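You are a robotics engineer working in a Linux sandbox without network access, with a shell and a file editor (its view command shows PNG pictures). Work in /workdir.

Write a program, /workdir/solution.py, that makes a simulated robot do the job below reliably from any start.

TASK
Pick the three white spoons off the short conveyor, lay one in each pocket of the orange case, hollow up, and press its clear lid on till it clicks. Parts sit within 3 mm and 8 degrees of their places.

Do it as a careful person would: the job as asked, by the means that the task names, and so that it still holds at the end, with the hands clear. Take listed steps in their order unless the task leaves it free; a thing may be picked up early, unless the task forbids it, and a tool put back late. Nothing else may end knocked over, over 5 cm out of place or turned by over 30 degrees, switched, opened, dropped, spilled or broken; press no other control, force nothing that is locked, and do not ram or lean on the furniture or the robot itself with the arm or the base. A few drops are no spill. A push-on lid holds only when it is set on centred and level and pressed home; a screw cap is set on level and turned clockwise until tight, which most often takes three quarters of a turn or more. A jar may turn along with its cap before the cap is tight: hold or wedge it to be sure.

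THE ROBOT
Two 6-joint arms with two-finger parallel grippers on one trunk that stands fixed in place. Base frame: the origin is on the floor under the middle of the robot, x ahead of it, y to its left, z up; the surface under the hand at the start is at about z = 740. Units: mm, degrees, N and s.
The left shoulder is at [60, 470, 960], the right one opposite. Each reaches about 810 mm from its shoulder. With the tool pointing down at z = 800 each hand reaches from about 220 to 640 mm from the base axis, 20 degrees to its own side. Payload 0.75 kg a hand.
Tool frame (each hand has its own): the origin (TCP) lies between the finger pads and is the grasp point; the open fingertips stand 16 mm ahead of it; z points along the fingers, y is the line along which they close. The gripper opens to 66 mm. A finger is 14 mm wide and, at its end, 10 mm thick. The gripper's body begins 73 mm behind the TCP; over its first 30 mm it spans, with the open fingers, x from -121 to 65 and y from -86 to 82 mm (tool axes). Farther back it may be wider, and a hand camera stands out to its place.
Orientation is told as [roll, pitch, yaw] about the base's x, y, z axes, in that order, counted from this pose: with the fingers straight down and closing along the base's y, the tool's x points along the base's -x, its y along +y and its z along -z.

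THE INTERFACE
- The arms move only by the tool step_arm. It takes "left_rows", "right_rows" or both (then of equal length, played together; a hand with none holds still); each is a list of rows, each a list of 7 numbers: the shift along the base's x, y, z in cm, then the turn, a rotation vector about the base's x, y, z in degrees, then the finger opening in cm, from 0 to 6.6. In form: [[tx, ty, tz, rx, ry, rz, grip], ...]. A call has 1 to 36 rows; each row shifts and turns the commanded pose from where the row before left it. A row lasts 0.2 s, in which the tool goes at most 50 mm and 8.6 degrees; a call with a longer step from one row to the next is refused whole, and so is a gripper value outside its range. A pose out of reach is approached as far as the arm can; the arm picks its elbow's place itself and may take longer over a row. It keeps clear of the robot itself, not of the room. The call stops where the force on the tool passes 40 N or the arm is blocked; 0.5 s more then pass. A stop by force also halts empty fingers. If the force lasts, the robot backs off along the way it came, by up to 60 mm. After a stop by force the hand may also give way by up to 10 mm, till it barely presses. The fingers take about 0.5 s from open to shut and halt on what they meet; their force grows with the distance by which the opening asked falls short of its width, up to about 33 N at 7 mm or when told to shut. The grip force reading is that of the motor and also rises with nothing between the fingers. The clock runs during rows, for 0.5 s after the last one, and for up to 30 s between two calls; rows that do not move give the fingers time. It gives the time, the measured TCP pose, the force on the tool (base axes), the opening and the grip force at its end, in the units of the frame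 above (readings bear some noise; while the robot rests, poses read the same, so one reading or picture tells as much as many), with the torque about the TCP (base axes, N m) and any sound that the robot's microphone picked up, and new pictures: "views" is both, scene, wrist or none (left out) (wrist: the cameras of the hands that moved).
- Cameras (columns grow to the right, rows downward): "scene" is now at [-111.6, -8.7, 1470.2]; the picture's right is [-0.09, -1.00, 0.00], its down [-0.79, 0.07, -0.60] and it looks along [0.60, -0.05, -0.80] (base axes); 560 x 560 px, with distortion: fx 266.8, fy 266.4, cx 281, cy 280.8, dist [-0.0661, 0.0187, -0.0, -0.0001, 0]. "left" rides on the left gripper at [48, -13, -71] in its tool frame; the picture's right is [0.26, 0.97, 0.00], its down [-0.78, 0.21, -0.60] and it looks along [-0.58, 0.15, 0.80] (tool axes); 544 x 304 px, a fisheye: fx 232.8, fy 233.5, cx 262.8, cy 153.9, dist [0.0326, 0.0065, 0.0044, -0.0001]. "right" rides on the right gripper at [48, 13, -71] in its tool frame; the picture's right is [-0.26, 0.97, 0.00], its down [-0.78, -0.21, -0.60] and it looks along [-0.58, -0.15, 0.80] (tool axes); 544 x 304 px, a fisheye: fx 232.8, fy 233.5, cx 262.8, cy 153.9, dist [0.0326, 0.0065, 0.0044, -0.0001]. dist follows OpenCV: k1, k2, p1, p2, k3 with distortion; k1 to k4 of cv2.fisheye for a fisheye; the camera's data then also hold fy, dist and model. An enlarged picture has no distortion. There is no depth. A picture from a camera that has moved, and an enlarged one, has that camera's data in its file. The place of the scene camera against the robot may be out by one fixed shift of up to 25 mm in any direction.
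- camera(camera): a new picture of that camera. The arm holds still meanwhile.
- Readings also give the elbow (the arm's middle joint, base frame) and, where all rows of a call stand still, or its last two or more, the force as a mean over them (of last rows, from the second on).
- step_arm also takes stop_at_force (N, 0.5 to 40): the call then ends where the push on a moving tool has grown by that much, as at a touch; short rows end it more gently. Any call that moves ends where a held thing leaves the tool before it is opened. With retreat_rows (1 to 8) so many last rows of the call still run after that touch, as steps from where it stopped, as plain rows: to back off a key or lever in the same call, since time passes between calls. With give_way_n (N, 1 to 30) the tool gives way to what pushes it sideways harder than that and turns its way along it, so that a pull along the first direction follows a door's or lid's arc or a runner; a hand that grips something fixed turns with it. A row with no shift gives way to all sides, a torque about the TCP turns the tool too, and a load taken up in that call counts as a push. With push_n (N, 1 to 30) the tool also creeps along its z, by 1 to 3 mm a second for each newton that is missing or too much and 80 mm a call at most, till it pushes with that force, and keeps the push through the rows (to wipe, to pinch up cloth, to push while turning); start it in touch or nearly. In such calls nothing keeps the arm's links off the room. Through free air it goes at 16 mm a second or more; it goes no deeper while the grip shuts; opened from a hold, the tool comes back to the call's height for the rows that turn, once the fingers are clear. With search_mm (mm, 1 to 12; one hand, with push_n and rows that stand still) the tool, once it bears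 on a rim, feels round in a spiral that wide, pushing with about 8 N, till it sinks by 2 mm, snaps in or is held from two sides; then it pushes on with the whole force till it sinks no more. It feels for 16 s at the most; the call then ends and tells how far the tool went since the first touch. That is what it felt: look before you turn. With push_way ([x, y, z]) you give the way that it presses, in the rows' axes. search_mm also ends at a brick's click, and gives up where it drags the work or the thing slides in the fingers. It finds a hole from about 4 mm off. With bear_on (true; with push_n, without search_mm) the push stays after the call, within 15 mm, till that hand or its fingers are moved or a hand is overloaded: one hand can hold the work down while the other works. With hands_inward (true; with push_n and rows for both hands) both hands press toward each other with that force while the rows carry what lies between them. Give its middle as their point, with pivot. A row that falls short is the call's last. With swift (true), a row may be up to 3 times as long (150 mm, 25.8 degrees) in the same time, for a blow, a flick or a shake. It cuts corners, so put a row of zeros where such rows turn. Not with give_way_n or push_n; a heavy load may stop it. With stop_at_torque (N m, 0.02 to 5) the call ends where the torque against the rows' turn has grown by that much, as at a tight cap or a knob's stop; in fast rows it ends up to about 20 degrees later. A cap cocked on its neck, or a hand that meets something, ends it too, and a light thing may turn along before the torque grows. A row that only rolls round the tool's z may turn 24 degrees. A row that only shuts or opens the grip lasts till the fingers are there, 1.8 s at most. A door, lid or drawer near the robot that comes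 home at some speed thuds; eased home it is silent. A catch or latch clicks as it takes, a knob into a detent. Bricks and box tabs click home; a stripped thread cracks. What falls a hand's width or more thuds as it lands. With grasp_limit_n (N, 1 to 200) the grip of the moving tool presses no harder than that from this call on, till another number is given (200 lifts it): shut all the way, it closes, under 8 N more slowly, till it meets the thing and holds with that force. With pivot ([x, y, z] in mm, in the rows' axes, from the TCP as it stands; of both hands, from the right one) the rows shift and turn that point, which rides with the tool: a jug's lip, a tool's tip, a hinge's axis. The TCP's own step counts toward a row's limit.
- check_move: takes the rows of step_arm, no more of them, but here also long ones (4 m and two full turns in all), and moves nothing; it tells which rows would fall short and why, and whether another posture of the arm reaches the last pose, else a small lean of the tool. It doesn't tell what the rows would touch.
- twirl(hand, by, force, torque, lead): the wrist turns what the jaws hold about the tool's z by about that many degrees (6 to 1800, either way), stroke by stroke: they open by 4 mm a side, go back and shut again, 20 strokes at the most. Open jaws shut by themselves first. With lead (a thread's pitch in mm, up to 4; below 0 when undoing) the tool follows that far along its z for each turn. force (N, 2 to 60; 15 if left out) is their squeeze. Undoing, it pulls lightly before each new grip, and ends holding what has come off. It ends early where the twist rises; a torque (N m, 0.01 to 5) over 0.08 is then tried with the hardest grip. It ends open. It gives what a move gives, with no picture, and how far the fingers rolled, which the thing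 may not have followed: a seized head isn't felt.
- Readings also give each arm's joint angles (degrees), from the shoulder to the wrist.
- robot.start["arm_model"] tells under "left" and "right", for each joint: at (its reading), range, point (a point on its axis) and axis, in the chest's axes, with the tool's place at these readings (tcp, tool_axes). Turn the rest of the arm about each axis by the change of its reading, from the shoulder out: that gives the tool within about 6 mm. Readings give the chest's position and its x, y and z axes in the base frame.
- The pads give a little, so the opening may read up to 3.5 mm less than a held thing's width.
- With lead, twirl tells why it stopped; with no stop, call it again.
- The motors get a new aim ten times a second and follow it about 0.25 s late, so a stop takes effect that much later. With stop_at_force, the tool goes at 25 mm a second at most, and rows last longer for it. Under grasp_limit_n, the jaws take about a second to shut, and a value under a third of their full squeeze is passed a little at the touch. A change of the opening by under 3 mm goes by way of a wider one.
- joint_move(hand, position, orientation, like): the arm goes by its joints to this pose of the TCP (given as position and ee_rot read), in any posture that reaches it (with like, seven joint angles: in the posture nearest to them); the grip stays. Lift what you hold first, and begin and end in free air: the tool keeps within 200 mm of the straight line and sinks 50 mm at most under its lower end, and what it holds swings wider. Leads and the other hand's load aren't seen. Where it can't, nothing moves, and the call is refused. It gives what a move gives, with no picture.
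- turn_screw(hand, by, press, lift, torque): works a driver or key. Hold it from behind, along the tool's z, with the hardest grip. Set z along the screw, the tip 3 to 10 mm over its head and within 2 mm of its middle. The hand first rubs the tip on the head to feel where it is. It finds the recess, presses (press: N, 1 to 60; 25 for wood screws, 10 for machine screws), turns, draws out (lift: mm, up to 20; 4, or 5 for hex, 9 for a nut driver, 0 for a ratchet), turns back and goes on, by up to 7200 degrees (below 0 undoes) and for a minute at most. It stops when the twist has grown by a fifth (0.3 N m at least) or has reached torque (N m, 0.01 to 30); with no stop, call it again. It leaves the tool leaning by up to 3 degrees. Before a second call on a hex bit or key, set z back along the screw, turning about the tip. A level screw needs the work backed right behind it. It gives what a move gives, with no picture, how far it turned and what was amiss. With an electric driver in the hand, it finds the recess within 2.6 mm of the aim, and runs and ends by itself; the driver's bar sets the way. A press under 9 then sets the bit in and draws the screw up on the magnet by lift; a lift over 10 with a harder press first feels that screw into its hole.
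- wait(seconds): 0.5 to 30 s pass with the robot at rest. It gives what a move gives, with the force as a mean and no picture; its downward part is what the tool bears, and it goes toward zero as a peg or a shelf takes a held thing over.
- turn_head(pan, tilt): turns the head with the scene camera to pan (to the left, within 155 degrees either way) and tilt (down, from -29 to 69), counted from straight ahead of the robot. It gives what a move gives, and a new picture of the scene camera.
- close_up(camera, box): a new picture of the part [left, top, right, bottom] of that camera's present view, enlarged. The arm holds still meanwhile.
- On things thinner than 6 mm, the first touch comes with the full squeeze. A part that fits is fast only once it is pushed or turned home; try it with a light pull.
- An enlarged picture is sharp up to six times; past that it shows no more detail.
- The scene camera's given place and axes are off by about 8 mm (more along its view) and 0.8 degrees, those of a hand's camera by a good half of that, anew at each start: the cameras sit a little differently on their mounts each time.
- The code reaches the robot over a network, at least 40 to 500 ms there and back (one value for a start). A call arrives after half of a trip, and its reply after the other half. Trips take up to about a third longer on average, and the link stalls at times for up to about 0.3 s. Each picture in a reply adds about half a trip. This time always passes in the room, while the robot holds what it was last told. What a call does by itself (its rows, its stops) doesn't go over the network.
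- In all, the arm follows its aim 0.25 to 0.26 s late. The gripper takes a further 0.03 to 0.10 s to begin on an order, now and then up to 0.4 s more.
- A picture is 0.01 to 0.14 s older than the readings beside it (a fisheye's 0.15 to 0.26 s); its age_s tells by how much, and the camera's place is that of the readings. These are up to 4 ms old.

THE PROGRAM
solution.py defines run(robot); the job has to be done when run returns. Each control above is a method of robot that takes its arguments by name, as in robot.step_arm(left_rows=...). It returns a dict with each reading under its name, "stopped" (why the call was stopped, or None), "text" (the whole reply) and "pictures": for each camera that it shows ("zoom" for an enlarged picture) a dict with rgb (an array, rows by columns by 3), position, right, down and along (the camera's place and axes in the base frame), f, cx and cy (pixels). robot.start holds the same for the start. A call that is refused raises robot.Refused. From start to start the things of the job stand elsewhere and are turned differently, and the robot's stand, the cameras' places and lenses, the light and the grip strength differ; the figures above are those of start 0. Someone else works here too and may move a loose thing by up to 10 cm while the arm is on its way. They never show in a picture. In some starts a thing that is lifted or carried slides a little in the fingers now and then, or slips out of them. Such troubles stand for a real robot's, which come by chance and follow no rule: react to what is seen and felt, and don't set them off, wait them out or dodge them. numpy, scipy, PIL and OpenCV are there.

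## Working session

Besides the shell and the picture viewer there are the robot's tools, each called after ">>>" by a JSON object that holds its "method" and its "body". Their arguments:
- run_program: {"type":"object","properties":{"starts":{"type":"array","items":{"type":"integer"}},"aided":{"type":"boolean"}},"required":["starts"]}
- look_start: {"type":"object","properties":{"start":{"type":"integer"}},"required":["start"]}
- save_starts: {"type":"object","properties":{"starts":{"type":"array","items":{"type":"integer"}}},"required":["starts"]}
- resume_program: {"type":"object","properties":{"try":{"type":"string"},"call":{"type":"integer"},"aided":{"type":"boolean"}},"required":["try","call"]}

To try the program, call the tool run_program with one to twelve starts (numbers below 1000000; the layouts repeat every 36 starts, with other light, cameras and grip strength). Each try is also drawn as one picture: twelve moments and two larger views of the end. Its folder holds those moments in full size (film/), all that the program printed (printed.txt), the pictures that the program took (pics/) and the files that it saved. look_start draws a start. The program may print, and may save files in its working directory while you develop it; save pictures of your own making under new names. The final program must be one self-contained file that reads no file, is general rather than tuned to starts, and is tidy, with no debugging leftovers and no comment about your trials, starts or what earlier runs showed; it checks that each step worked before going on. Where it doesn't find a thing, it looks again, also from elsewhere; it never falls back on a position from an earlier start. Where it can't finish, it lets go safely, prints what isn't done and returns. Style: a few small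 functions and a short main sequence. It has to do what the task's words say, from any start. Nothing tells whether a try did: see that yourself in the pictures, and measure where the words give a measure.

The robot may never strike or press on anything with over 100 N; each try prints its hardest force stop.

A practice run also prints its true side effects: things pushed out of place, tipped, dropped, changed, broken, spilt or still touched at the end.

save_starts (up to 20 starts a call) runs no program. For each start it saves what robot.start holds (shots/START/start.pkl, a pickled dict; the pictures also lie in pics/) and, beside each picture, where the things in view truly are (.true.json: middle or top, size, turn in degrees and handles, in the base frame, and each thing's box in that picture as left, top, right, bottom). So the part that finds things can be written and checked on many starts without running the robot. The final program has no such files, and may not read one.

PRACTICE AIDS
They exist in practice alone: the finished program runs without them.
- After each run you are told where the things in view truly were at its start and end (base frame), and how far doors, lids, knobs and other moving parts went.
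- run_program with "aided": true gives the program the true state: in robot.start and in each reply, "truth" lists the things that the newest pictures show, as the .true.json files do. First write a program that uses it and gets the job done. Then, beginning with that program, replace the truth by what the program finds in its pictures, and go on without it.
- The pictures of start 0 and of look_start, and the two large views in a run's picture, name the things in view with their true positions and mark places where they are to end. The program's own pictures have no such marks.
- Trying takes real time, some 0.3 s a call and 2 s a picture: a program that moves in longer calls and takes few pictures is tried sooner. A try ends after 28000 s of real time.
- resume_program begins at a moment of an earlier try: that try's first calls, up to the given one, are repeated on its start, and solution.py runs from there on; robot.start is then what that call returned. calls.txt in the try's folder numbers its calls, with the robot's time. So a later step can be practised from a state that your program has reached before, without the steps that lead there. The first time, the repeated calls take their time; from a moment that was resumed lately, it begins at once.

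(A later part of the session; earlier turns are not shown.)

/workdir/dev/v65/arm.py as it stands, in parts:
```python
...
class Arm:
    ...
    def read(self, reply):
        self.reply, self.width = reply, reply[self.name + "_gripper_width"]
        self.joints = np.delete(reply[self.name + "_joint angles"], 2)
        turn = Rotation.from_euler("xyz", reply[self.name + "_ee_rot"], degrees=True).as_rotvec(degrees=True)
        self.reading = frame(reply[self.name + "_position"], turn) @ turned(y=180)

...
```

>>> {"method": "run_program", "body": {"starts": [184,166,178,176,185], "aided": true}}

```text
start 184: the program ran to its end; ended at 359 s after 140 calls; force stops 0; side effects: none; picture: runs/067_start184/film.png
truly, at the start (base frame, mm): spoon case middle [307.0, 74.0, 750.0], turned -95.0 degrees; long spoon middle [426.0, 172.0, 814.0], turned -106.0 degrees; long spoon middle [436.0, -62.0, 814.0], turned 93.0 degrees; long spoon middle [403.0, -168.0, 814.0], turned -11.0 degrees; case lid middle [303.0, -222.0, 757.0], turned -103.0 degrees; long scorched spoon middle [450.0, -250.0, 814.0], turned -160.0 degrees; long scorched spoon middle [455.0, 45.0, 814.0], turned 38.0 degrees
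truly, at the end (base frame, mm): spoon case middle [304.0, 80.0, 750.0], turned -96.0 degrees; long spoon middle [426.0, 172.0, 814.0], turned -106.0 degrees; long spoon middle [436.0, -62.0, 814.0], turned 93.0 degrees; long spoon middle [463.0, -165.0, 814.0], turned -10.0 degrees; case lid middle [304.0, 80.0, 771.0], turned -95.0 degrees; door lever middle [622.0, 611.0, 1021.0], turned to -0.0 degrees (shut 0.0, open 40.0); long scorched spoon middle [450.0, -250.0, 814.0], turned -160.0 degrees
truly, parts that move: door lever turns from 0 (shut) to 40 (open) degrees: -0 at the start, -0 to -0 on the way, -0 at the end
Done: th 2 setbacks

start 166: the program ran to its end; ended at 321 s after 124 calls; force stops 0; side effects: none; picture: runs/067_start166/film.png
truly, at the start (base frame, mm): spoon case middle [315.0, 69.0, 750.0], turned -94.0 degrees; long spoon middle [436.0, 198.0, 814.0], turned -32.0 degrees; long spoon middle [447.0, -9.0, 814.0], turned -15.0 degrees; long spoon middle [452.0, -86.0, 814.0], turned -80.0 degrees; case lid middle [282.0, -164.0, 757.0], turned -100.0 degrees; long scorched spoon middle [455.0, 95.0, 814.0], turned 38.0 degrees; long scorched spoon middle [450.0, -200.0, 814.0], turned -160.0 degrees
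truly, at the end (base frame, mm): spoon case middle [297.0, 78.0, 750.0], turned -89.0 degrees; long spoon middle [436.0, 198.0, 814.0], turned -32.0 degrees; long spoon middle [447.0, -9.0, 814.0], turned -15.0 degrees; long spoon middle [452.0, -86.0, 814.0], turned -80.0 degrees; case lid middle [297.0, 78.0, 771.0], turned -89.0 degrees; door lever middle [622.0, 661.0, 1021.0], turned to -0.0 degrees (shut 0.0, open 40.0); long scorched spoon middle [450.0, -200.0, 814.0], turned -160.0 degrees
truly, parts that move: door lever turns from 0 (shut) to 40 (open) degrees: -0 at the start, -0 to -0 on the way, -0 at the end
Done: th 1 setbacks

start 178: the program ran to its end; ended at 203 s after 85 calls; force stops 0; side effects: none; picture: runs/067_start178/film.png
truly, at the start (base frame, mm): spoon case middle [369.0, 144.0, 750.0], turned -91.0 degrees; long spoon middle [531.0, 287.0, 814.0], turned -91.0 degrees; long spoon middle [570.0, 54.0, 814.0], turned -20.0 degrees; long spoon middle [540.0, -67.0, 814.0], turned -60.0 degrees; case lid middle [371.0, -94.0, 757.0], turned 99.0 degrees; long scorched spoon middle [555.0, 145.0, 814.0], turned 38.0 degrees; long scorched spoon middle [550.0, -150.0, 814.0], turned -160.0 degrees
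truly, at the end (base frame, mm): spoon case middle [432.0, 145.0, 750.0], turned -76.0 degrees; long spoon middle [531.0, 287.0, 814.0], turned -91.0 degrees; long spoon middle [570.0, 54.0, 814.0], turned -20.0 degrees; long spoon middle [540.0, -67.0, 814.0], turned -60.0 degrees; case lid middle [432.0, 145.0, 771.0], turned 104.0 degrees; door lever middle [722.0, 711.0, 1021.0], turned to -0.0 degrees (shut 0.0, open 40.0)
truly, parts that move: door lever turns from 0 (shut) to 40 (open) degrees: -0 at the start, -0 to -0 on the way, -0 at the end
Done: th 0 setbacks

start 176: the program ran to its end; ended at 305 s after 99 calls; force stops 0; side effects: none; picture: runs/067_start176/film.png
truly, at the start (base frame, mm): spoon case middle [352.0, 167.0, 750.0], turned -73.0 degrees; long spoon middle [501.0, 242.0, 814.0], turned 106.0 degrees; long spoon middle [502.0, 69.0, 814.0], turned 163.0 degrees; long spoon middle [496.0, -15.0, 814.0], turned -81.0 degrees; case lid middle [328.0, -142.0, 757.0], turned -102.0 degrees; long scorched spoon middle [500.0, -150.0, 814.0], turned -160.0 degrees; long scorched spoon middle [505.0, 145.0, 814.0], turned 38.0 degrees
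truly, at the end (base frame, mm): spoon case middle [336.0, 164.0, 750.0], turned -79.0 degrees; long spoon middle [501.0, 242.0, 814.0], turned 106.0 degrees; long spoon middle [502.0, 69.0, 814.0], turned 163.0 degrees; long spoon middle [496.0, -15.0, 814.0], turned -81.0 degrees; case lid middle [336.0, 164.0, 771.0], turned -79.0 degrees; door lever middle [672.0, 711.0, 1021.0], turned to -0.0 degrees (shut 0.0, open 40.0); long scorched spoon middle [500.0, -150.0, 814.0], turned -160.0 degrees; long scorched spoon middle [505.0, 145.0, 814.0], turned 38.0 degrees
truly, parts that move: door lever turns from 0 (shut) to 40 (open) degrees: -0 at the start, -0 to -0 on the way, -0 at the end
Done: th 0 setbacks

start 185: the program ran to its end; ended at 212 s after 81 calls; force stops 0; side effects: none; picture: runs/067_start185/film.png
truly, at the start (base frame, mm): spoon case middle [382.0, 71.0, 750.0], turned 103.0 degrees; long spoon middle [555.0, 189.0, 814.0], turned 131.0 degrees; long spoon middle [548.0, -34.0, 814.0], turned 175.0 degrees; long spoon middle [556.0, -141.0, 814.0], turned -78.0 degrees; case lid middle [368.0, -173.0, 757.0], turned -91.0 degrees; long scorched spoon middle [555.0, 45.0, 814.0], turned 38.0 degrees; long scorched spoon middle [550.0, -250.0, 814.0], turned -160.0 degrees
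truly, at the end (base frame, mm): spoon case middle [430.0, 71.0, 750.0], turned 108.0 degrees; long spoon middle [555.0, 189.0, 814.0], turned 131.0 degrees; long spoon middle [548.0, -34.0, 814.0], turned 175.0 degrees; long spoon middle [556.0, -141.0, 814.0], turned -78.0 degrees; case lid middle [430.0, 71.0, 771.0], turned -72.0 degrees; long scorched spoon middle [550.0, -250.0, 814.0], turned -160.0 degrees; door lever middle [722.0, 612.0, 1021.0], turned to -0.0 degrees (shut 0.0, open 40.0)
truly, parts that move: door lever turns from 0 (shut) to 40 (open) degrees: -0 at the start, -0 to -0 on the way, -0 at the end
Done: th 0 setbacks
```

```bash
cd /workdir; for n in 178 185 176 184 166; do echo "== $n"; grep -vE "settle|calibrated" runs/067_start$n/dbg.txt | cut -c1-210; done
```

```text
== 178
survey 43 97.3 case (371.7 141.8 740.1 y-91.3 r0.1 p-0.0) lid (373.5 -93.8 740.0 y98.8 r-0.0 p-0.0) [(539, -67, 810, -59), (568, 52, 810, -20), (531, 283, 810, -92)] set() tilts []
plan 43 lid left cost 0.3 from (373.5 -93.8 740.0 y98.8 r-0.0 p-0.0) lean 25 roll 0 to (371.6 141.8 755.1 y88.7 r-0.1 p0.0) 1
    45 case lid (373.1 -96.8 739.8 y99.0 r0.0 p0.0) d [-0.4 -3.  -0.2  0.2] 0.85 true [371.0, -94.0, 757.0] y99.0 t0
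    47 case lid (372.4 -96.5 740.2 y98.7 r0.2 p-0.0) d [-0.7  0.3  0.4 -0.3] 0.90 true [371.0, -94.0, 757.0] y99.0 t0
    gripped 53 15.1 33.1
    58 held case lid [0.6 0.2 0.3 0.  0.  0. ] 0.90 true [375.0, 191.0, 889.0] y89.0 t1
    58 spoon case (371.6 140.9 736.7 y-91.2 r0.1 p-0.0) d [-0.  -0.9 -3.4  0.1] 0.61 true [369.0, 144.0, 750.0] y-91.0 t0
    60 held case lid [-0.  0.  0. -0. -0.  0.] 0.91 true [364.0, 148.0, 827.0] y88.0 t0
    60 spoon case (371.5 141.6 738.0 y-91.3 r0.1 p-0.0) d [-0.2  0.7  1.3 -0.1] 0.76 true [369.0, 144.0, 750.0] y-91.0 t0
    hooked 68 [1. 1.] [-4.1  5.2  1.6  0.  -0.3 -0.1] [7.0, -4.4, -2.6] true [365.0, 148.0, 750.0] y-91.0 t0 lid [ 0.  1. 23.] 0.0 t1
  # 69 166.6  snap
    pressed 70 True [[7.0, -4.4, -2.6], [4.3, -2.4, 16.3]] [-1.5, 0.9, -2.9] true [365.0, 148.0, 751.0] y-91.0 t0 lid [ 0.  0. 21.] 0.0 t0
survey 76 177.3 case (367.5 145.3 739.7 y-91.3 r-0.2 p0.1) lid (366.7 145.4 754.7 y-90.1 r-0.2 p0.1) [] set() tilts []
    slid 81 left (336.8 145.5 785.4 y179.9 r-0.1 p0.2) [87.5  0.   0. ] 4.5
    REHEARSED 81 rail 475 true [432.0, 145.0, 771.0] y104.0 t0
survey 85 202.2 case (434.2 140.0 740.0 y103.9 r0.3 p-0.0) lid (433.7 142.1 755.0 y101.9 r0.3 p-0.0) [] set() tilts []
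Done: the three white spoons are in the case and its lid has clicked on.
== 185
survey 42 100.0 case (379.5 72.9 740.1 y102.7 r-0.0 p-0.1) lid (367.5 -169.2 740.0 y89.7 r-0.0 p-0.0) [(547, 189, 810, 133), (550, -136, 810, -78), (541, -31, 810, 175)] set() tilts []
plan 42 lid right cost 0.6 from (367.5 -169.2 740.0 y89.7 r-0.0 p-0.0) lean 25 roll 0 to (379.5 72.9 755.1 y102.7 r-0.0 p-0.1) 0
    44 case lid (365.0 -172.0 739.0 y89.3 r0.0 p0.0) d [-2.5 -2.8 -0.9 -0.4] 0.84 true [368.0, -173.0, 757.0] y-91.0 t0
    46 case lid (365.7 -172.0 739.5 y89.4 r-0.3 p0.0) d [0.7 0.  0.5 0.2] 0.89 true [368.0, -173.0, 757.0] y-91.0 t0
    gripped 48 15.1 33.1
    53 held case lid [-1.4 -0.1 -0.3 -0.   0.  -0. ] 0.85 true [397.0, 21.0, 887.0] y-78.0 t0
    53 spoon case (378.3 73.5 737.6 y102.6 r-0.0 p-0.1) d [-1.2  0.6 -2.4 -0.1] 0.59 true [382.0, 71.0, 750.0] y103.0 t0
    55 held case lid [-0.   0.   0.1  0.  -0.   0. ] 0.90 true [378.0, 68.0, 831.0] y-78.0 t0
    55 spoon case (378.9 73.2 738.5 y102.7 r-0.0 p-0.1) d [ 0.6 -0.3  0.8  0.1] 0.50 true [382.0, 71.0, 750.0] y103.0 t0
    hooked 62 [-1. -1.] [-4.1  5.   1.6  0.2 -0.1 -0. ] [10.1, 11.7, -2.1] true [378.0, 76.0, 750.0] y102.0 t0 lid [-1.  1. 23.] 0.0 t0
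  # 64 169.2  snap
    pressed 65 True [[8.1, 8.6, 14.4], [8.5, 10.1, 17.7]] [-2.6, -3.6, -2.0] true [377.0, 76.0, 751.0] y102.0 t0 lid [ 0.  0. 20.] 0.0 t0
survey 71 181.4 case (372.5 79.6 739.8 y-78.0 r-0.3 p0.0) lid (373.5 77.5 754.8 y-75.3 r-0.3 p0.0) [] set() tilts []
    slid 76 left (342.2 69.3 786.5 y14.7 r0.0 p9.7) [75.4  0.   0. ] 4.5
    REHEARSED 76 rail 470 true [430.0, 71.0, 771.0] y-72.0 t0
survey 81 211.9 case (424.9 72.0 739.8 y108.6 r0.3 p-0.0) lid (425.7 72.6 754.8 y108.0 r0.3 p-0.0) [] set() tilts []
Done: the three white spoons are in the case and its lid has clicked on.
== 176
survey 42 116.1 case (349.7 165.9 740.0 y-73.2 r0.0 p0.0) lid (326.1 -139.7 740.0 y78.7 r-0.0 p-0.0) [(495, 238, 810, 107), (495, 68, 811, 163), (490, -14, 810, -80)] set() tilts []
    44 spoon case (349.4 165.4 739.5 y-73.1 r0.0 p0.0) d [-0.2 -0.5 -0.5  0.1] 0.90 true [352.0, 167.0, 750.0] y-73.0 t0
    slid 50 left (359.5 137.1 772.1 y-163.1 r-0.0 p-0.0) [-25.3  -7.7  -0. ] 0.0
survey 55 169.3 case (337.6 161.8 739.9 y-79.1 r0.0 p0.0) lid (326.0 -139.7 740.0 y78.8 r-0.0 p-0.0) [(495, 238, 810, 107), (495, 68, 811, 163), (490, -14, 810, -81)] set() tilts []
    slid 61 right (296.6 -133.8 770.6 y168.8 r-0.0 p-0.0) [72.5  0.   0. ] 4.5
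    REHEARSED 61 rail 420 true [370.0, -51.0, 757.0] y-99.0 t0
survey 66 220.3 case (337.6 161.8 739.9 y-79.1 r0.0 p0.0) lid (367.1 -49.0 740.0 y81.5 r-0.0 p-0.0) [(495, 238, 810, 107), (494, 69, 811, 162), (490, -14, 810, -81)] set() tilts []
plan 66 lid left cost 0.2 from (367.1 -49.0 740.0 y81.5 r-0.0 p-0.0) lean 10 roll 0 to (337.6 161.8 754.9 y100.9 r-0.0 p-0.0) 1
    68 case lid (366.1 -52.1 739.7 y80.9 r0.0 p0.0) d [-1.1 -3.1 -0.3 -0.6] 0.86 true [370.0, -51.0, 757.0] y-99.0 t0
    70 case lid (366.2 -51.2 737.9 y80.8 r0.7 p-0.0) d [ 0.1  0.9 -1.8 -0.1] 0.89 true [370.0, -51.0, 757.0] y-99.0 t0
    gripped 76 15.0 30.2
    81 held case lid [-1.4  0.2  0.2  0.   0.   0. ] 0.90 true [339.0, 181.0, 886.0] y-78.0 t1
    81 spoon case (337.2 159.9 737.0 y-78.9 r0.0 p0.0) d [-0.4 -1.9 -2.9  0.2] 0.60 true [339.0, 163.0, 750.0] y-79.0 t0
    83 held case lid [-0.   0.1  0.1 -0.   0.   0. ] 0.90 true [338.0, 164.0, 832.0] y-79.0 t0
    83 spoon case (337.2 160.8 737.1 y-78.9 r0.0 p0.0) d [ 0.  1.  0. -0.] 0.49 true [339.0, 163.0, 750.0] y-79.0 t0
    hooked 90 [1. 1.] [-3.9  3.3  1.4 -0.1  0.2  0.1] [6.4, -3.6, -2.9] true [336.0, 164.0, 750.0] y-79.0 t0 lid [-1.  0. 23.] 0.0 t0
  # 92 290.9  snap
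    pressed 93 True [[2.8, 0.0, 14.6], [2.6, 0.2, 19.9]] [-1.8, 1.5, -2.9] true [335.0, 165.0, 751.0] y-79.0 t0 lid [ 0. -1. 21.] 0.0 t0
survey 99 304.2 case (333.3 163.4 739.9 y-79.0 r-0.3 p-0.0) lid (333.2 163.0 754.8 y-80.4 r-0.3 p-0.0) [] set() tilts []
Done: the three white spoons are in the case and its lid has clicked on.
== 184
survey 42 106.6 case (306.9 75.2 740.0 y-95.0 r0.1 p0.0) lid (304.0 -217.1 740.0 y78.4 r-0.0 p-0.0) [(401, -162, 810, -11), (432, -58, 810, 92), (423, 171, 810, -108)] set() tilts []
plan 42 lid right cost 0.6 from (304.0 -217.1 740.0 y78.4 r-0.0 p-0.0) lean -10 roll 0 to (306.9 75.3 755.0 y85.0 r-0.1 p-0.0) 1
    44 case lid (302.1 -220.3 738.5 y76.7 r0.0 p0.0) d [-1.9 -3.2 -1.5 -1.8] 0.84 true [303.0, -222.0, 757.0] y-103.0 t0
    46 case lid (302.5 -219.5 737.7 y76.7 r0.2 p-0.1) d [ 0.4  0.8 -0.8  0. ] 0.90 true [303.0, -222.0, 757.0] y-103.0 t0
    gripped 53 15.0 33.2
    58 held case lid [ 1.4 -0.1 10.7 -0.   0.  -0. ] 0.64 true [305.0, 56.0, 878.0] y-95.0 t0
    58 spoon case (307.1 76.1 736.5 y-95.2 r0.1 p0.0) d [ 0.2  0.9 -3.5 -0.1] 0.67 true [307.0, 74.0, 750.0] y-95.0 t0
    60 held case lid [-0.1 -0.1  0.4 -0.   0.  -0. ] 0.64 true [308.0, 69.0, 831.0] y-95.0 t0
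    60 spoon case (306.9 76.6 736.6 y-95.1 r0.1 p0.0) d [-0.2  0.5  0.1  0. ] 0.51 true [307.0, 74.0, 750.0] y-95.0 t0
Starting the step again: the lid has slid in the fingers
  # 63 168.4 stopped in row 13 (right hand): the held thing left the tool; the commanded pose is now th 
Starting the step again: stopped in row 13 (right hand): the held thing left the tool; the commanded pose is now the measured one
survey 68 174.5 case (306.9 75.2 740.0 y-95.0 r0.1 p0.0) lid (311.5 -126.7 740.0 y78.1 r-0.0 p-0.0) [(401, -162, 810, -11), (432, -58, 810, 92), (423, 171, 810, -108)] set() tilts []
plan 68 lid right cost 2.4 from (311.5 -126.7 740.0 y78.1 r-0.0 p-0.0) lean -0 roll 0 to (266.0 -136.7 740.0 y90.0 r0.0 p0.0) 0
    70 case lid (310.4 -129.3 739.1 y77.6 r0.0 p0.0) d [-1.1 -2.6 -0.9 -0.4] 0.85 true [311.0, -131.0, 757.0] y-102.0 t0
    72 case lid (310.6 -128.6 738.2 y77.7 r-0.0 p0.0) d [ 0.2  0.7 -0.9  0. ] 0.89 true [311.0, -131.0, 757.0] y-102.0 t0
    gripped 79 15.2 32.8
    REHEARSED 85 rail 373 true [266.0, -142.0, 757.0] y-90.0 t0
survey 90 232.4 case (306.9 75.3 740.0 y-95.0 r0.1 p0.0) lid (267.2 -137.9 740.0 y90.2 r-0.0 p-0.0) [(460, -159, 810, -10), (432, -58, 810, 92), (423, 171, 810, -108)] set() tilts []
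plan 90 lid right cost 3.8 from (267.2 -137.9 740.0 y90.2 r-0.0 p-0.0) lean -0 roll 0 to (287.9 -142.0 740.0 y90.0 r0.0 p0.0) None
    92 case lid (264.9 -140.2 739.1 y90.2 r0.0 p0.0) d [-2.3 -2.3 -0.9  0.1] 0.84 true [266.0, -142.0, 757.0] y-90.0 t0
    94 case lid (264.9 -139.6 738.2 y90.4 r0.1 p0.0) d [-0.1  0.6 -0.9  0.1] 0.90 true [266.0, -142.0, 757.0] y-90.0 t0
    gripped 96 15.1 32.8
survey 107 283.8 case (306.9 75.3 740.0 y-95.0 r0.1 p0.0) lid (289.7 -140.5 740.0 y90.0 r-0.0 p-0.0) [(423, 171, 810, -108), (460, -159, 810, -10), (432, -58, 810, 92)] set() tilts []
plan 107 lid right cost 0.4 from (289.7 -140.5 740.0 y90.0 r-0.0 p-0.0) lean -10 roll 0 to (306.9 75.3 755.0 y85.0 r-0.1 p-0.0) 1
    109 case lid (288.4 -142.6 738.6 y90.0 r0.0 p0.0) d [-1.4 -2.1 -1.4  0. ] 0.85 true [289.0, -145.0, 757.0] y-90.0 t0
    111 case lid (288.3 -141.8 737.9 y90.0 r0.1 p-0.1) d [-0.   0.8 -0.7 -0. ] 0.89 true [289.0, -145.0, 757.0] y-90.0 t0
    gripped 113 14.8 32.4
    118 held case lid [ 0.2 -0.2 -0.3 -0.   0.  -0. ] 0.73 true [304.0, 55.0, 888.0] y-96.0 t0
    118 spoon case (307.1 76.1 736.6 y-95.1 r0.1 p0.0) d [ 0.2  0.9 -3.4 -0.1] 0.66 true [307.0, 74.0, 750.0] y-95.0 t0
    120 held case lid [ 0.  -0.1 -0.  -0.   0.  -0. ] 0.77 true [307.0, 68.0, 833.0] y-96.0 t0
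    120 spoon case (306.9 76.5 736.9 y-95.1 r0.1 p0.0) d [-0.2  0.4  0.3  0.1] 0.52 true [307.0, 74.0, 750.0] y-95.0 t0
    hooked 132 [1. 1.] [-2.8  6.9  1.7  0.2  0.1  0.1] [-4.0, -15.1, 4.3] true [304.0, 80.0, 750.0] y-96.0 t0 lid [ 0.  0. 22.] 1.0 t0
  # 133 346.1  snap
    pressed 134 True [[-4.0, -15.1, 4.3], [4.9, 5.7, 17.3]] [5.2, 11.0, -2.8] true [304.0, 80.0, 750.0] y-96.0 t0 lid [ 0.  0. 21.] 1.0 t0
survey 140 358.7 case (303.4 81.6 739.7 y-95.4 r-0.5 p0.0) lid (303.1 81.3 754.6 y-93.8 r-0.5 p0.0) [] set() tilts []
Done: the three white spoons are in the case and its lid has clicked on.
== 166
survey 42 104.8 case (324.3 67.0 740.1 y-94.4 r0.2 p-0.0) lid (289.5 -161.8 740.0 y81.4 r-0.0 p-0.0) [(441, 191, 809, -33), (449, -11, 810, -15), (454, -85, 810, -80)] set() tilts []
    44 spoon case (324.0 67.6 740.0 y-94.2 r0.2 p-0.0) d [-0.3  0.6 -0.   0.2] 0.89 true [315.0, 69.0, 750.0] y-94.0 t0
    slid 48 left (327.5 97.4 772.6 y175.8 r0.0 p-0.2) [-23.2   1.7  -0.1] 0.0
survey 53 147.8 case (313.1 68.4 740.0 y-89.3 r0.1 p0.0) lid (289.6 -161.7 740.0 y81.0 r-0.0 p-0.0) [(441, 191, 809, -33), (449, -11, 810, -15), (454, -85, 810, -80)] set() tilts []
plan 53 lid right cost 1.1 from (289.6 -161.7 740.0 y81.0 r-0.0 p-0.0) lean -0 roll 0 to (266.0 -171.7 740.0 y90.0 r0.0 p0.0) 0
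    55 case lid (287.7 -165.6 738.7 y79.7 r0.0 p0.0) d [-1.8 -3.9 -1.3 -1.3] 0.84 true [282.0, -164.0, 757.0] y-100.0 t0
    57 case lid (288.5 -165.4 737.6 y79.6 r0.1 p0.0) d [ 0.7  0.2 -1.1 -0. ] 0.89 true [282.0, -164.0, 757.0] y-100.0 t0
    gripped 62 15.1 27.0
    REHEARSED 68 rail 379 true [259.0, -174.0, 757.0] y-89.0 t0
survey 73 200.6 case (313.1 68.4 740.0 y-89.3 r0.1 p0.0) lid (267.2 -171.1 740.0 y90.3 r-0.0 p-0.0) [(441, 191, 810, -31), (449, -11, 810, -15), (454, -85, 810, -80)] set() tilts []
plan 73 lid right cost 3.4 from (267.2 -171.1 740.0 y90.3 r-0.0 p-0.0) lean -0 roll 0 to (282.2 -172.0 740.0 y90.0 r0.0 p0.0) None
    75 case lid (264.2 -175.5 739.4 y90.5 r0.0 p0.0) d [-3.  -4.4 -0.5  0.3] 0.85 true [259.0, -174.0, 757.0] y-89.0 t0
    77 case lid (265.1 -174.8 737.7 y90.3 r-0.1 p0.1) d [ 0.9  0.7 -1.7 -0.2] 0.89 true [259.0, -174.0, 757.0] y-89.0 t0
    gripped 79 15.6 26.7
  # 83 236.2 stopped in row 1 (right hand): the held thing left the tool; the commanded pose is now the 
Starting the step again: stopped in row 1 (right hand): the held thing left the tool; the commanded pose is now the measured one
survey 90 245.7 case (313.1 68.4 740.0 y-89.3 r0.1 p0.0) lid (287.4 -166.4 740.0 y90.9 r-0.0 p-0.0) [(441, 191, 809, -33), (449, -11, 810, -15), (454, -85, 810, -80)] set() tilts []
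plan 90 lid right cost 0.3 from (287.4 -166.4 740.0 y90.9 r-0.0 p-0.0) lean 10 roll 0 to (313.1 68.4 755.0 y90.7 r-0.1 p-0.0) 1
    92 case lid (285.2 -171.5 739.8 y90.3 r0.0 p0.0) d [-2.2 -5.1 -0.1 -0.6] 0.85 true [280.0, -169.0, 757.0] y-89.0 t0
    94 case lid (285.0 -171.8 738.4 y90.3 r0.2 p0.0) d [-0.2 -0.3 -1.5 -0. ] 0.89 true [280.0, -169.0, 757.0] y-89.0 t0
    gripped 99 14.8 26.8
    104 held case lid [-1.3 -0.1  2.9 -0.  -0.  -0. ] 0.86 true [307.0, 53.0, 888.0] y-89.0 t0
    104 spoon case (312.0 69.3 736.2 y-89.2 r0.1 p0.0) d [-1.1  0.9 -3.8  0.1] 0.70 true [304.0, 71.0, 750.0] y-89.0 t0
    106 held case lid [ 0.  -0.1  0.1 -0.   0.  -0. ] 0.90 true [302.0, 67.0, 833.0] y-89.0 t0
    106 spoon case (312.5 68.6 736.7 y-89.3 r0.1 p0.0) d [ 0.5 -0.7  0.5 -0.2] 0.61 true [304.0, 71.0, 750.0] y-89.0 t0
    hooked 116 [1. 1.] [-6.8  7.2  1.2  0.5  0.1  0. ] [6.1, 6.9, 7.9] true [297.0, 78.0, 750.0] y-89.0 t0 lid [ 0.  0. 22.] 0.0 t0
  # 117 307.8  snap
    pressed 118 True [[6.1, 6.9, 7.9], [6.3, 8.9, 17.6]] [6.2, 12.3, 0.0] true [297.0, 78.0, 750.0] y-89.0 t0 lid [ 0.  0. 21.] 0.0 t0
survey 124 320.6 case (305.0 75.8 739.8 y-89.4 r-0.3 p0.0) lid (306.1 75.3 754.8 y-89.5 r-0.3 p0.0) [] set() tilts []
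Done: the three white spoons are in the case and its lid has clicked on.
```

```bash
cd /workdir; cat dev/build.sh; bash dev/build.sh final; mkdir -p dev/v68; cp solution.py dev/geo.py dev/see.py dev/arm.py dev/world.py dev/job.py dev/v68/; wc solution.py; awk 'length>120' solution.py | wc -l; python3 -m pyflakes solution.py 2>&1 | head; python3 -c "import ast;ast.parse(open('solution.py').read())"; diff dev/v65/solution.py solution.py
```

```text
cd /workdir; if [ "$1" = final ]; then cat dev/{geo,see,arm,world,job}.py > solution.py; elif [ -n "$1" ]; then cat dev/{geo,see,arm,world,job,dbg,$1}.py > solution.py; else cat dev/{geo,see,arm,world,job,dbg}.py > solution.py; fi; python3 -c "import runpy;runpy.run_path('solution.py')"; wc -l solution.py
1143 solution.py
 1143  7179 57528 solution.py
0
python3.13: No module named pyflakes
20c20
< POCKET_FLOOR, INSERT_TOP, LID_SEAT, RAIL_LOW, RAIL_GAP = 14, 21, 15, 40, 10
---
> POCKET_FLOOR, INSERT_TOP, LID_SEAT, LID_TOP, RAIL_LOW, RAIL_GAP = 14, 21, 15, 14, 40, 10
155c155
< LID = Shape([box(95.5, 45.5, 0, 14), box(22, 8, 12, 34)], None)
---
> LID = Shape([box(95.5, 45.5, 0, LID_TOP), box(22, 8, 12, 34)], None)
542c542
<         table, feet, wall = box(235, 600, -1, 0, -150), box(100, 300, 0, 1), box(200, 900, 0, 2000) + (385, 0, 0)
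---
>         table, feet, wall = box(235, 600, -1, 0, -150), box(92, 300, 0, 1), box(200, 900, 0, 2000) + (385, 0, 0)
663c663
<     cost[room > 0] = np.where((body > 7) & (tips > -6), penalty, np.inf)
---
>     cost[room > 0] = np.where((body > 6) & (tips > -6), penalty, np.inf)
748c748
<                *pinches((0, 0, 27), 9, range(-10, 31, 10)))
---
>                *pinches((0, 0, 27), 9, range(-10, 31, 5)))
1006,1010c1006,1011
< def draw_case_out(place, room):
<     """Slide the case away from the conveyor's rail: by its channel, or else by friction on the top of a block."""
<     end, side = np.sign(place.case[0, :2])
<     holds = [((30 * end, 1.4, POCKET_FLOOR), 0, 0)]
<     holds += [((x * end, y * side, INSERT_TOP - 2), DRAG_FORCE, 2 + abs(x - 10) / 40)
---
> def draw_out(place, shape, pose, room):
>     """Slide the case or the lid until it has this much room to the rail: by the case's channel, or by friction."""
>     end, side = np.sign(pose[0, :2])
>     top = INSERT_TOP if shape is CASE else LID_TOP
>     holds = [((30 * end, 1.4, POCKET_FLOOR), 0, 0)] if shape is CASE else []
>     holds += [((x * end, y * side, top - 2), DRAG_FORCE, 2 + abs(x - 10) / 40)
1014,1019c1015,1020
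<     arm, k, grasp = easiest(effort(place, A_RAKE, place.case @ holds, place.relief()) + costs[:, None])
<     arm, tool = place.arms[arm], holds[k] @ A_RAKE.grasps[grasp]
<     arm.travel(overlook(place.case @ tool), opening=0)
<     case = confirm(place.view(arm, place.case), CASE, place.case, FLAT)
<     length = min(14 + (place.overhang(case) + room + 4) / 1.3, 45 if forces[k] else 80)
<     rake(arm, case @ tool, case[:3, 1] * -side * length, forces[k])
---
>     arm, k, grasp = easiest(effort(place, A_RAKE, pose @ holds, place.relief()) + costs[:, None])
>     arm, tool, place.checked = place.arms[arm], holds[k] @ A_RAKE.grasps[grasp], False
>     arm.travel(overlook(pose @ tool), opening=0)
>     pose = confirm(place.view(arm, pose), shape, pose, FLAT)
>     length = min(14 + (place.overhang(pose) + room + 4) / 1.3, 45 if forces[k] else 80)
>     rake(arm, pose @ tool, pose[:3, 1] * -side * length, forces[k])
1026c1027
<         return draw_case_out(place, 70)
---
>         return draw_out(place, CASE, place.case, 70)
1074a1076,1084
> def bring_within_reach(place):
>     """Where no hand can carry the lid, slide it out from under the rail, or else the case toward the robot."""
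>     if place.overhang(place.lid) > 0:
>         return draw_out(place, HANDLE, place.lid, RAIL_GAP)
>     if place.overhang(place.case) < -50:
>         raise Setback("no hand can carry the lid")
>     draw_out(place, CASE, place.case, 15 - place.overhang(place.case))
> 
> 
1080c1090
<         raise Setback("no hand can carry the lid")
---
>         return bring_within_reach(place)
1108c1118
<         draw_case_out(place, RAIL_GAP)
---
>         draw_out(place, CASE, place.case, RAIL_GAP)
```

>>> {"method": "run_program", "body": {"starts": [186,187,188,189,190,191,192,193,194,216], "aided": false}}

```text
start 186: the program ran to its end; ended at 450 s after 172 calls; force stops 0; side effects: none; picture: runs/068_start186/film.png
truly, at the start (base frame, mm): spoon case middle [344.0, 207.0, 750.0], turned 103.0 degrees; long spoon middle [479.0, 258.0, 814.0], turned -159.0 degrees; long spoon middle [485.0, 2.0, 814.0], turned 157.0 degrees; long spoon middle [506.0, -109.0, 814.0], turned -11.0 degrees; case lid middle [356.0, -82.0, 757.0], turned -103.0 degrees; long scorched spoon middle [505.0, 95.0, 814.0], turned 38.0 degrees; long scorched spoon middle [500.0, -200.0, 814.0], turned -160.0 degrees
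truly, at the end (base frame, mm): spoon case middle [340.0, 211.0, 750.0], turned 103.0 degrees; long spoon middle [326.0, 269.0, 758.0], turned -167.0 degrees; long spoon middle [354.0, 154.0, 758.0], turned -167.0 degrees; long spoon middle [340.0, 211.0, 758.0], turned -167.0 degrees; case lid middle [340.0, 211.0, 771.0], turned -77.0 degrees; door lever middle [672.0, 661.0, 1021.0], turned to -0.0 degrees (shut 0.0, open 40.0); long scorched spoon middle [500.0, -200.0, 814.0], turned -160.0 degrees
truly, parts that move: door lever turns from 0 (shut) to 40 (open) degrees: -0 at the start, -0 to -0 on the way, -0 at the end
Done: the three white spoons are in the case and its lid has clicked on.

start 187: the program ran to its end; ended at 524 s after 202 calls; force stops 0; side effects: none; picture: runs/068_start187/film.png
truly, at the start (base frame, mm): spoon case middle [385.0, -81.0, 750.0], turned 100.0 degrees; long spoon middle [500.0, 72.0, 814.0], turned -169.0 degrees; long spoon middle [505.0, -105.0, 814.0], turned -47.0 degrees; long spoon middle [500.0, -201.0, 814.0], turned -70.0 degrees; case lid middle [343.0, -326.0, 757.0], turned 75.0 degrees; long scorched spoon middle [505.0, -5.0, 814.0], turned 38.0 degrees; long scorched spoon middle [500.0, -300.0, 814.0], turned -160.0 degrees
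truly, at the end (base frame, mm): spoon case middle [357.0, -79.0, 750.0], turned 89.0 degrees; long spoon middle [359.0, -19.0, 758.0], turned 179.0 degrees; long spoon middle [357.0, -80.0, 758.0], turned 179.0 degrees; long spoon middle [356.0, -139.0, 758.0], turned 180.0 degrees; case lid middle [357.0, -79.0, 771.0], turned 89.0 degrees; long scorched spoon middle [500.0, -300.0, 814.0], turned -160.0 degrees; door lever middle [672.0, 562.0, 1021.0], turned to -0.0 degrees (shut 0.0, open 40.0)
truly, parts that move: door lever turns from 0 (shut) to 40 (open) degrees: -0 at the start, -0 to -0 on the way, -0 at the end
Done: the three white spoons are in the case and its lid has clicked on.

start 188: the program ran to its end; ended at 709 s after 258 calls; force stops 0; side effects: none; picture: runs/068_start188/film.png
truly, at the start (base frame, mm): spoon case middle [392.0, 93.0, 750.0], turned 82.0 degrees; long spoon middle [524.0, 260.0, 814.0], turned 132.0 degrees; long spoon middle [494.0, 42.0, 814.0], turned -117.0 degrees; long spoon middle [510.0, -61.0, 814.0], turned -73.0 degrees; case lid middle [349.0, -132.0, 757.0], turned 104.0 degrees; long scorched spoon middle [505.0, 145.0, 814.0], turned 38.0 degrees; long scorched spoon middle [500.0, -150.0, 814.0], turned -160.0 degrees
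truly, at the end (base frame, mm): spoon case middle [342.0, 106.0, 750.0], turned 95.0 degrees; long spoon middle [338.0, 168.0, 758.0], turned -176.0 degrees; long spoon middle [343.0, 105.0, 758.0], turned -176.0 degrees; long spoon middle [348.0, 47.0, 758.0], turned -175.0 degrees; case lid middle [342.0, 106.0, 771.0], turned 95.0 degrees; door lever middle [672.0, 711.0, 1021.0], turned to -0.0 degrees (shut 0.0, open 40.0); long scorched spoon middle [500.0, -150.0, 814.0], turned -160.0 degrees; long scorched spoon middle [505.0, 145.0, 814.0], turned 38.0 degrees
truly, parts that move: door lever turns from 0 (shut) to 40 (open) degrees: -0 at the start, -0 to -0 on the way, -0 at the end
Starting the step again: the spoon has not gone down into its pocket
Starting the step again: a thing does not look as expected
Done: the three white spoons are in the case and its lid has clicked on.

start 189: the program ran to its end; ended at 460 s after 176 calls; force stops 0; side effects: none; picture: runs/068_start189/film.png
truly, at the start (base frame, mm): spoon case middle [352.0, 345.0, 750.0], turned -104.0 degrees; long spoon middle [469.0, 338.0, 814.0], turned -130.0 degrees; long spoon middle [502.0, 96.0, 814.0], turned 163.0 degrees; long spoon middle [484.0, -12.0, 814.0], turned 92.0 degrees; case lid middle [313.0, 2.0, 757.0], turned -90.0 degrees; long scorched spoon middle [500.0, -100.0, 814.0], turned -160.0 degrees; long scorched spoon middle [505.0, 195.0, 814.0], turned 38.0 degrees
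truly, at the end (base frame, mm): spoon case middle [335.0, 353.0, 750.0], turned -98.0 degrees; long spoon middle [344.0, 413.0, 758.0], turned -9.0 degrees; long spoon middle [334.0, 353.0, 758.0], turned -8.0 degrees; long spoon middle [326.0, 293.0, 758.0], turned -8.0 degrees; case lid middle [335.0, 353.0, 771.0], turned -98.0 degrees; long scorched spoon middle [505.0, 195.0, 814.0], turned 38.0 degrees; door lever middle [672.0, 761.0, 1021.0], turned to -0.0 degrees (shut 0.0, open 40.0)
truly, parts that move: door lever turns from 0 (shut) to 40 (open) degrees: -0 at the start, -0 to -0 on the way, -0 at the end
Done: the three white spoons are in the case and its lid has clicked on.

start 190: the program ran to its end; ended at 1755 s after 418 calls; force stops 0; side effects: none; picture: runs/068_start190/film.png
truly, at the start (base frame, mm): spoon case middle [360.0, 147.0, 750.0], turned 101.0 degrees; long spoon middle [504.0, 257.0, 814.0], turned -32.0 degrees; long spoon middle [490.0, -14.0, 814.0], turned 168.0 degrees; long spoon middle [510.0, -120.0, 814.0], turned 85.0 degrees; case lid middle [347.0, -103.0, 757.0], turned -103.0 degrees; long scorched spoon middle [505.0, 95.0, 814.0], turned 38.0 degrees
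truly, at the end (base frame, mm): spoon case middle [347.0, 144.0, 750.0], turned 96.0 degrees; long spoon middle [341.0, 204.0, 758.0], turned -175.0 degrees; long spoon middle [348.0, 142.0, 758.0], turned -172.0 degrees; long spoon middle [345.0, 153.0, 766.0], turned -161.0 degrees; case lid middle [318.0, -266.0, 757.0], turned -90.0 degrees; door lever middle [672.0, 662.0, 1021.0], turned to -0.0 degrees (shut 0.0, open 40.0); long scorched spoon middle [500.0, -200.0, 814.0], turned -160.0 degrees
truly, parts that move: door lever turns from 0 (shut) to 40 (open) degrees: -0 at the start, -0 to -0 on the way, -0 at the end
Starting the step again: a thing is no longer where it was
Starting the step again: a thing is no longer where it was
Starting the step again: a thing is no longer where it was
Starting the step again: stopped in row 9 (left hand): the held thing left the tool; the commanded pose is now the measured one
Starting the step again: a thing is no longer where it was
Starting the step again: the case, the lid or a white spoon is not to be seen
Starting the step again: the case, the lid or a white spoon is not to be seen
Starting the step again: the case, the lid or a white spoon is not to be seen
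Starting the step again: a thing is no longer where it was
Starting the step again: the case, the lid or a white spoon is not to be seen
Starting the step again: the case, the lid or a white spoon is not to be seen
Starting the step again: the case, the lid or a white spoon is not to be seen
Starting the step again: a thing is no longer where it was
Starting the step again: the case, the lid or a white spoon is not to be seen
Starting the step again: the case, the lid or a white spoon is not to be seen
Not done: 2 of 3 spoons are in their pockets, and the lid is not pressed on.

start 191: the program ran to its end; ended at 383 s after 153 calls; force stops 0; side effects: none; picture: runs/068_start191/film.png
truly, at the start (base frame, mm): spoon case middle [342.0, 88.0, 750.0], turned -84.0 degrees; long spoon middle [472.0, 222.0, 814.0], turned -85.0 degrees; long spoon middle [454.0, 10.0, 814.0], turned 108.0 degrees; long spoon middle [484.0, -104.0, 814.0], turned -85.0 degrees; case lid middle [375.0, -136.0, 757.0], turned -112.0 degrees; long scorched spoon middle [505.0, 95.0, 814.0], turned 38.0 degrees; long scorched spoon middle [500.0, -200.0, 814.0], turned -160.0 degrees
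truly, at the end (base frame, mm): spoon case middle [336.0, 95.0, 750.0], turned -83.0 degrees; long spoon middle [329.0, 153.0, 758.0], turned 6.0 degrees; long spoon middle [336.0, 94.0, 758.0], turned 8.0 degrees; long spoon middle [342.0, 34.0, 758.0], turned 7.0 degrees; case lid middle [336.0, 95.0, 771.0], turned -84.0 degrees; door lever middle [672.0, 662.0, 1021.0], turned to -0.0 degrees (shut 0.0, open 40.0); long scorched spoon middle [500.0, -200.0, 814.0], turned -160.0 degrees
truly, parts that move: door lever turns from 0 (shut) to 40 (open) degrees: -0 at the start, -0 to -0 on the way, -0 at the end
Done: the three white spoons are in the case and its lid has clicked on.

start 192: the program ran to its end; ended at 483 s after 198 calls; force stops 0; side effects: none; picture: runs/068_start192/film.png
truly, at the start (base frame, mm): spoon case middle [357.0, 11.0, 750.0], turned 62.0 degrees; long spoon middle [498.0, 156.0, 814.0], turned 75.0 degrees; long spoon middle [487.0, -38.0, 814.0], turned 161.0 degrees; long spoon middle [500.0, -168.0, 814.0], turned -78.0 degrees; case lid middle [355.0, -288.0, 757.0], turned -61.0 degrees; long scorched spoon middle [500.0, -250.0, 814.0], turned -160.0 degrees; long scorched spoon middle [505.0, 45.0, 814.0], turned 38.0 degrees
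truly, at the end (base frame, mm): spoon case middle [333.0, 29.0, 750.0], turned 72.0 degrees; long spoon middle [351.0, 87.0, 758.0], turned 162.0 degrees; long spoon middle [332.0, 29.0, 758.0], turned 165.0 degrees; long spoon middle [314.0, -29.0, 758.0], turned 163.0 degrees; case lid middle [333.0, 29.0, 771.0], turned -108.0 degrees; door lever middle [672.0, 611.0, 1021.0], turned to -0.0 degrees (shut 0.0, open 40.0); long scorched spoon middle [500.0, -250.0, 814.0], turned -160.0 degrees
truly, parts that move: door lever turns from 0 (shut) to 40 (open) degrees: -0 at the start, -0 to -0 on the way, -0 at the end
Starting the step again: the spoon has not gone down into its pocket
Done: the three white spoons are in the case and its lid has clicked on.

start 193: the program ran to its end; ended at 469 s after 185 calls; force stops 0; side effects: none; picture: runs/068_start193/film.png
truly, at the start (base frame, mm): spoon case middle [386.0, 86.0, 750.0], turned -76.0 degrees; long spoon middle [547.0, 138.0, 814.0], turned -114.0 degrees; long spoon middle [556.0, -50.0, 814.0], turned 18.0 degrees; long spoon middle [542.0, -162.0, 814.0], turned -76.0 degrees; case lid middle [400.0, -206.0, 757.0], turned -100.0 degrees; long scorched spoon middle [550.0, -250.0, 814.0], turned -160.0 degrees; long scorched spoon middle [555.0, 45.0, 814.0], turned 38.0 degrees
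truly, at the end (base frame, mm): spoon case middle [385.0, 90.0, 750.0], turned -76.0 degrees; long spoon middle [370.0, 148.0, 758.0], turned 13.0 degrees; long spoon middle [398.0, 31.0, 758.0], turned 14.0 degrees; long spoon middle [385.0, 90.0, 758.0], turned 14.0 degrees; case lid middle [385.0, 90.0, 771.0], turned -76.0 degrees; long scorched spoon middle [550.0, -250.0, 814.0], turned -160.0 degrees; door lever middle [722.0, 611.0, 1021.0], turned to -0.0 degrees (shut 0.0, open 40.0)
truly, parts that move: door lever turns from 0 (shut) to 40 (open) degrees: -0 at the start, -0 to -0 on the way, -0 at the end
Starting the step again: a thing is no longer where it was
Done: the three white spoons are in the case and its lid has clicked on.

start 194: the program ran to its end; ended at 674 s after 222 calls; force stops 0; side effects: none; picture: runs/068_start194/film.png
truly, at the start (base frame, mm): spoon case middle [360.0, 139.0, 750.0], turned -69.0 degrees; long spoon middle [514.0, 183.0, 814.0], turned 45.0 degrees; long spoon middle [537.0, -12.0, 814.0], turned -112.0 degrees; long spoon middle [493.0, -126.0, 814.0], turned -178.0 degrees; case lid middle [345.0, -172.0, 757.0], turned -118.0 degrees; long scorched spoon middle [505.0, 95.0, 814.0], turned 38.0 degrees; long scorched spoon middle [500.0, -200.0, 814.0], turned -160.0 degrees
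truly, at the end (base frame, mm): spoon case middle [338.0, 135.0, 750.0], turned -77.0 degrees; long spoon middle [325.0, 193.0, 758.0], turned 13.0 degrees; long spoon middle [352.0, 76.0, 758.0], turned 13.0 degrees; long spoon middle [338.0, 135.0, 758.0], turned 14.0 degrees; case lid middle [338.0, 135.0, 771.0], turned -77.0 degrees; door lever middle [672.0, 661.0, 1021.0], turned to -0.0 degrees (shut 0.0, open 40.0); long scorched spoon middle [500.0, -200.0, 814.0], turned -160.0 degrees
truly, parts that move: door lever turns from 0 (shut) to 40 (open) degrees: -0 at the start, -0 to -0 on the way, -0 at the end
Starting the step again: a thing is no longer where it was
Done: the three white spoons are in the case and its lid has clicked on.

start 216: the program ran to its end; ended at 910 s after 291 calls; force stops 0; side effects: none; picture: runs/068_start216/film.png
truly, at the start (base frame, mm): spoon case middle [417.0, 81.0, 750.0], turned 116.0 degrees; long spoon middle [556.0, 189.0, 814.0], turned -52.0 degrees; long spoon middle [550.0, -5.0, 814.0], turned 162.0 degrees; long spoon middle [525.0, -105.0, 814.0], turned -65.0 degrees; case lid middle [398.0, -163.0, 757.0], turned -105.0 degrees; long scorched spoon middle [550.0, -200.0, 814.0], turned -160.0 degrees; long scorched spoon middle [555.0, 95.0, 814.0], turned 38.0 degrees
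truly, at the end (base frame, mm): spoon case middle [395.0, 6.0, 750.0], turned 97.0 degrees; long spoon middle [388.0, 66.0, 758.0], turned -173.0 degrees; long spoon middle [396.0, 5.0, 758.0], turned -172.0 degrees; long spoon middle [403.0, -54.0, 758.0], turned -173.0 degrees; case lid middle [395.0, 6.0, 771.0], turned -83.0 degrees; door lever middle [722.0, 661.0, 1021.0], turned to -0.0 degrees (shut 0.0, open 40.0); long scorched spoon middle [550.0, -200.0, 814.0], turned -160.0 degrees
truly, parts that move: door lever turns from 0 (shut) to 40 (open) degrees: -0 at the start, -0 to -0 on the way, -0 at the end
Starting the step again: something holds the fingers up
Done: the three white spoons are in the case and its lid has clicked on.
```

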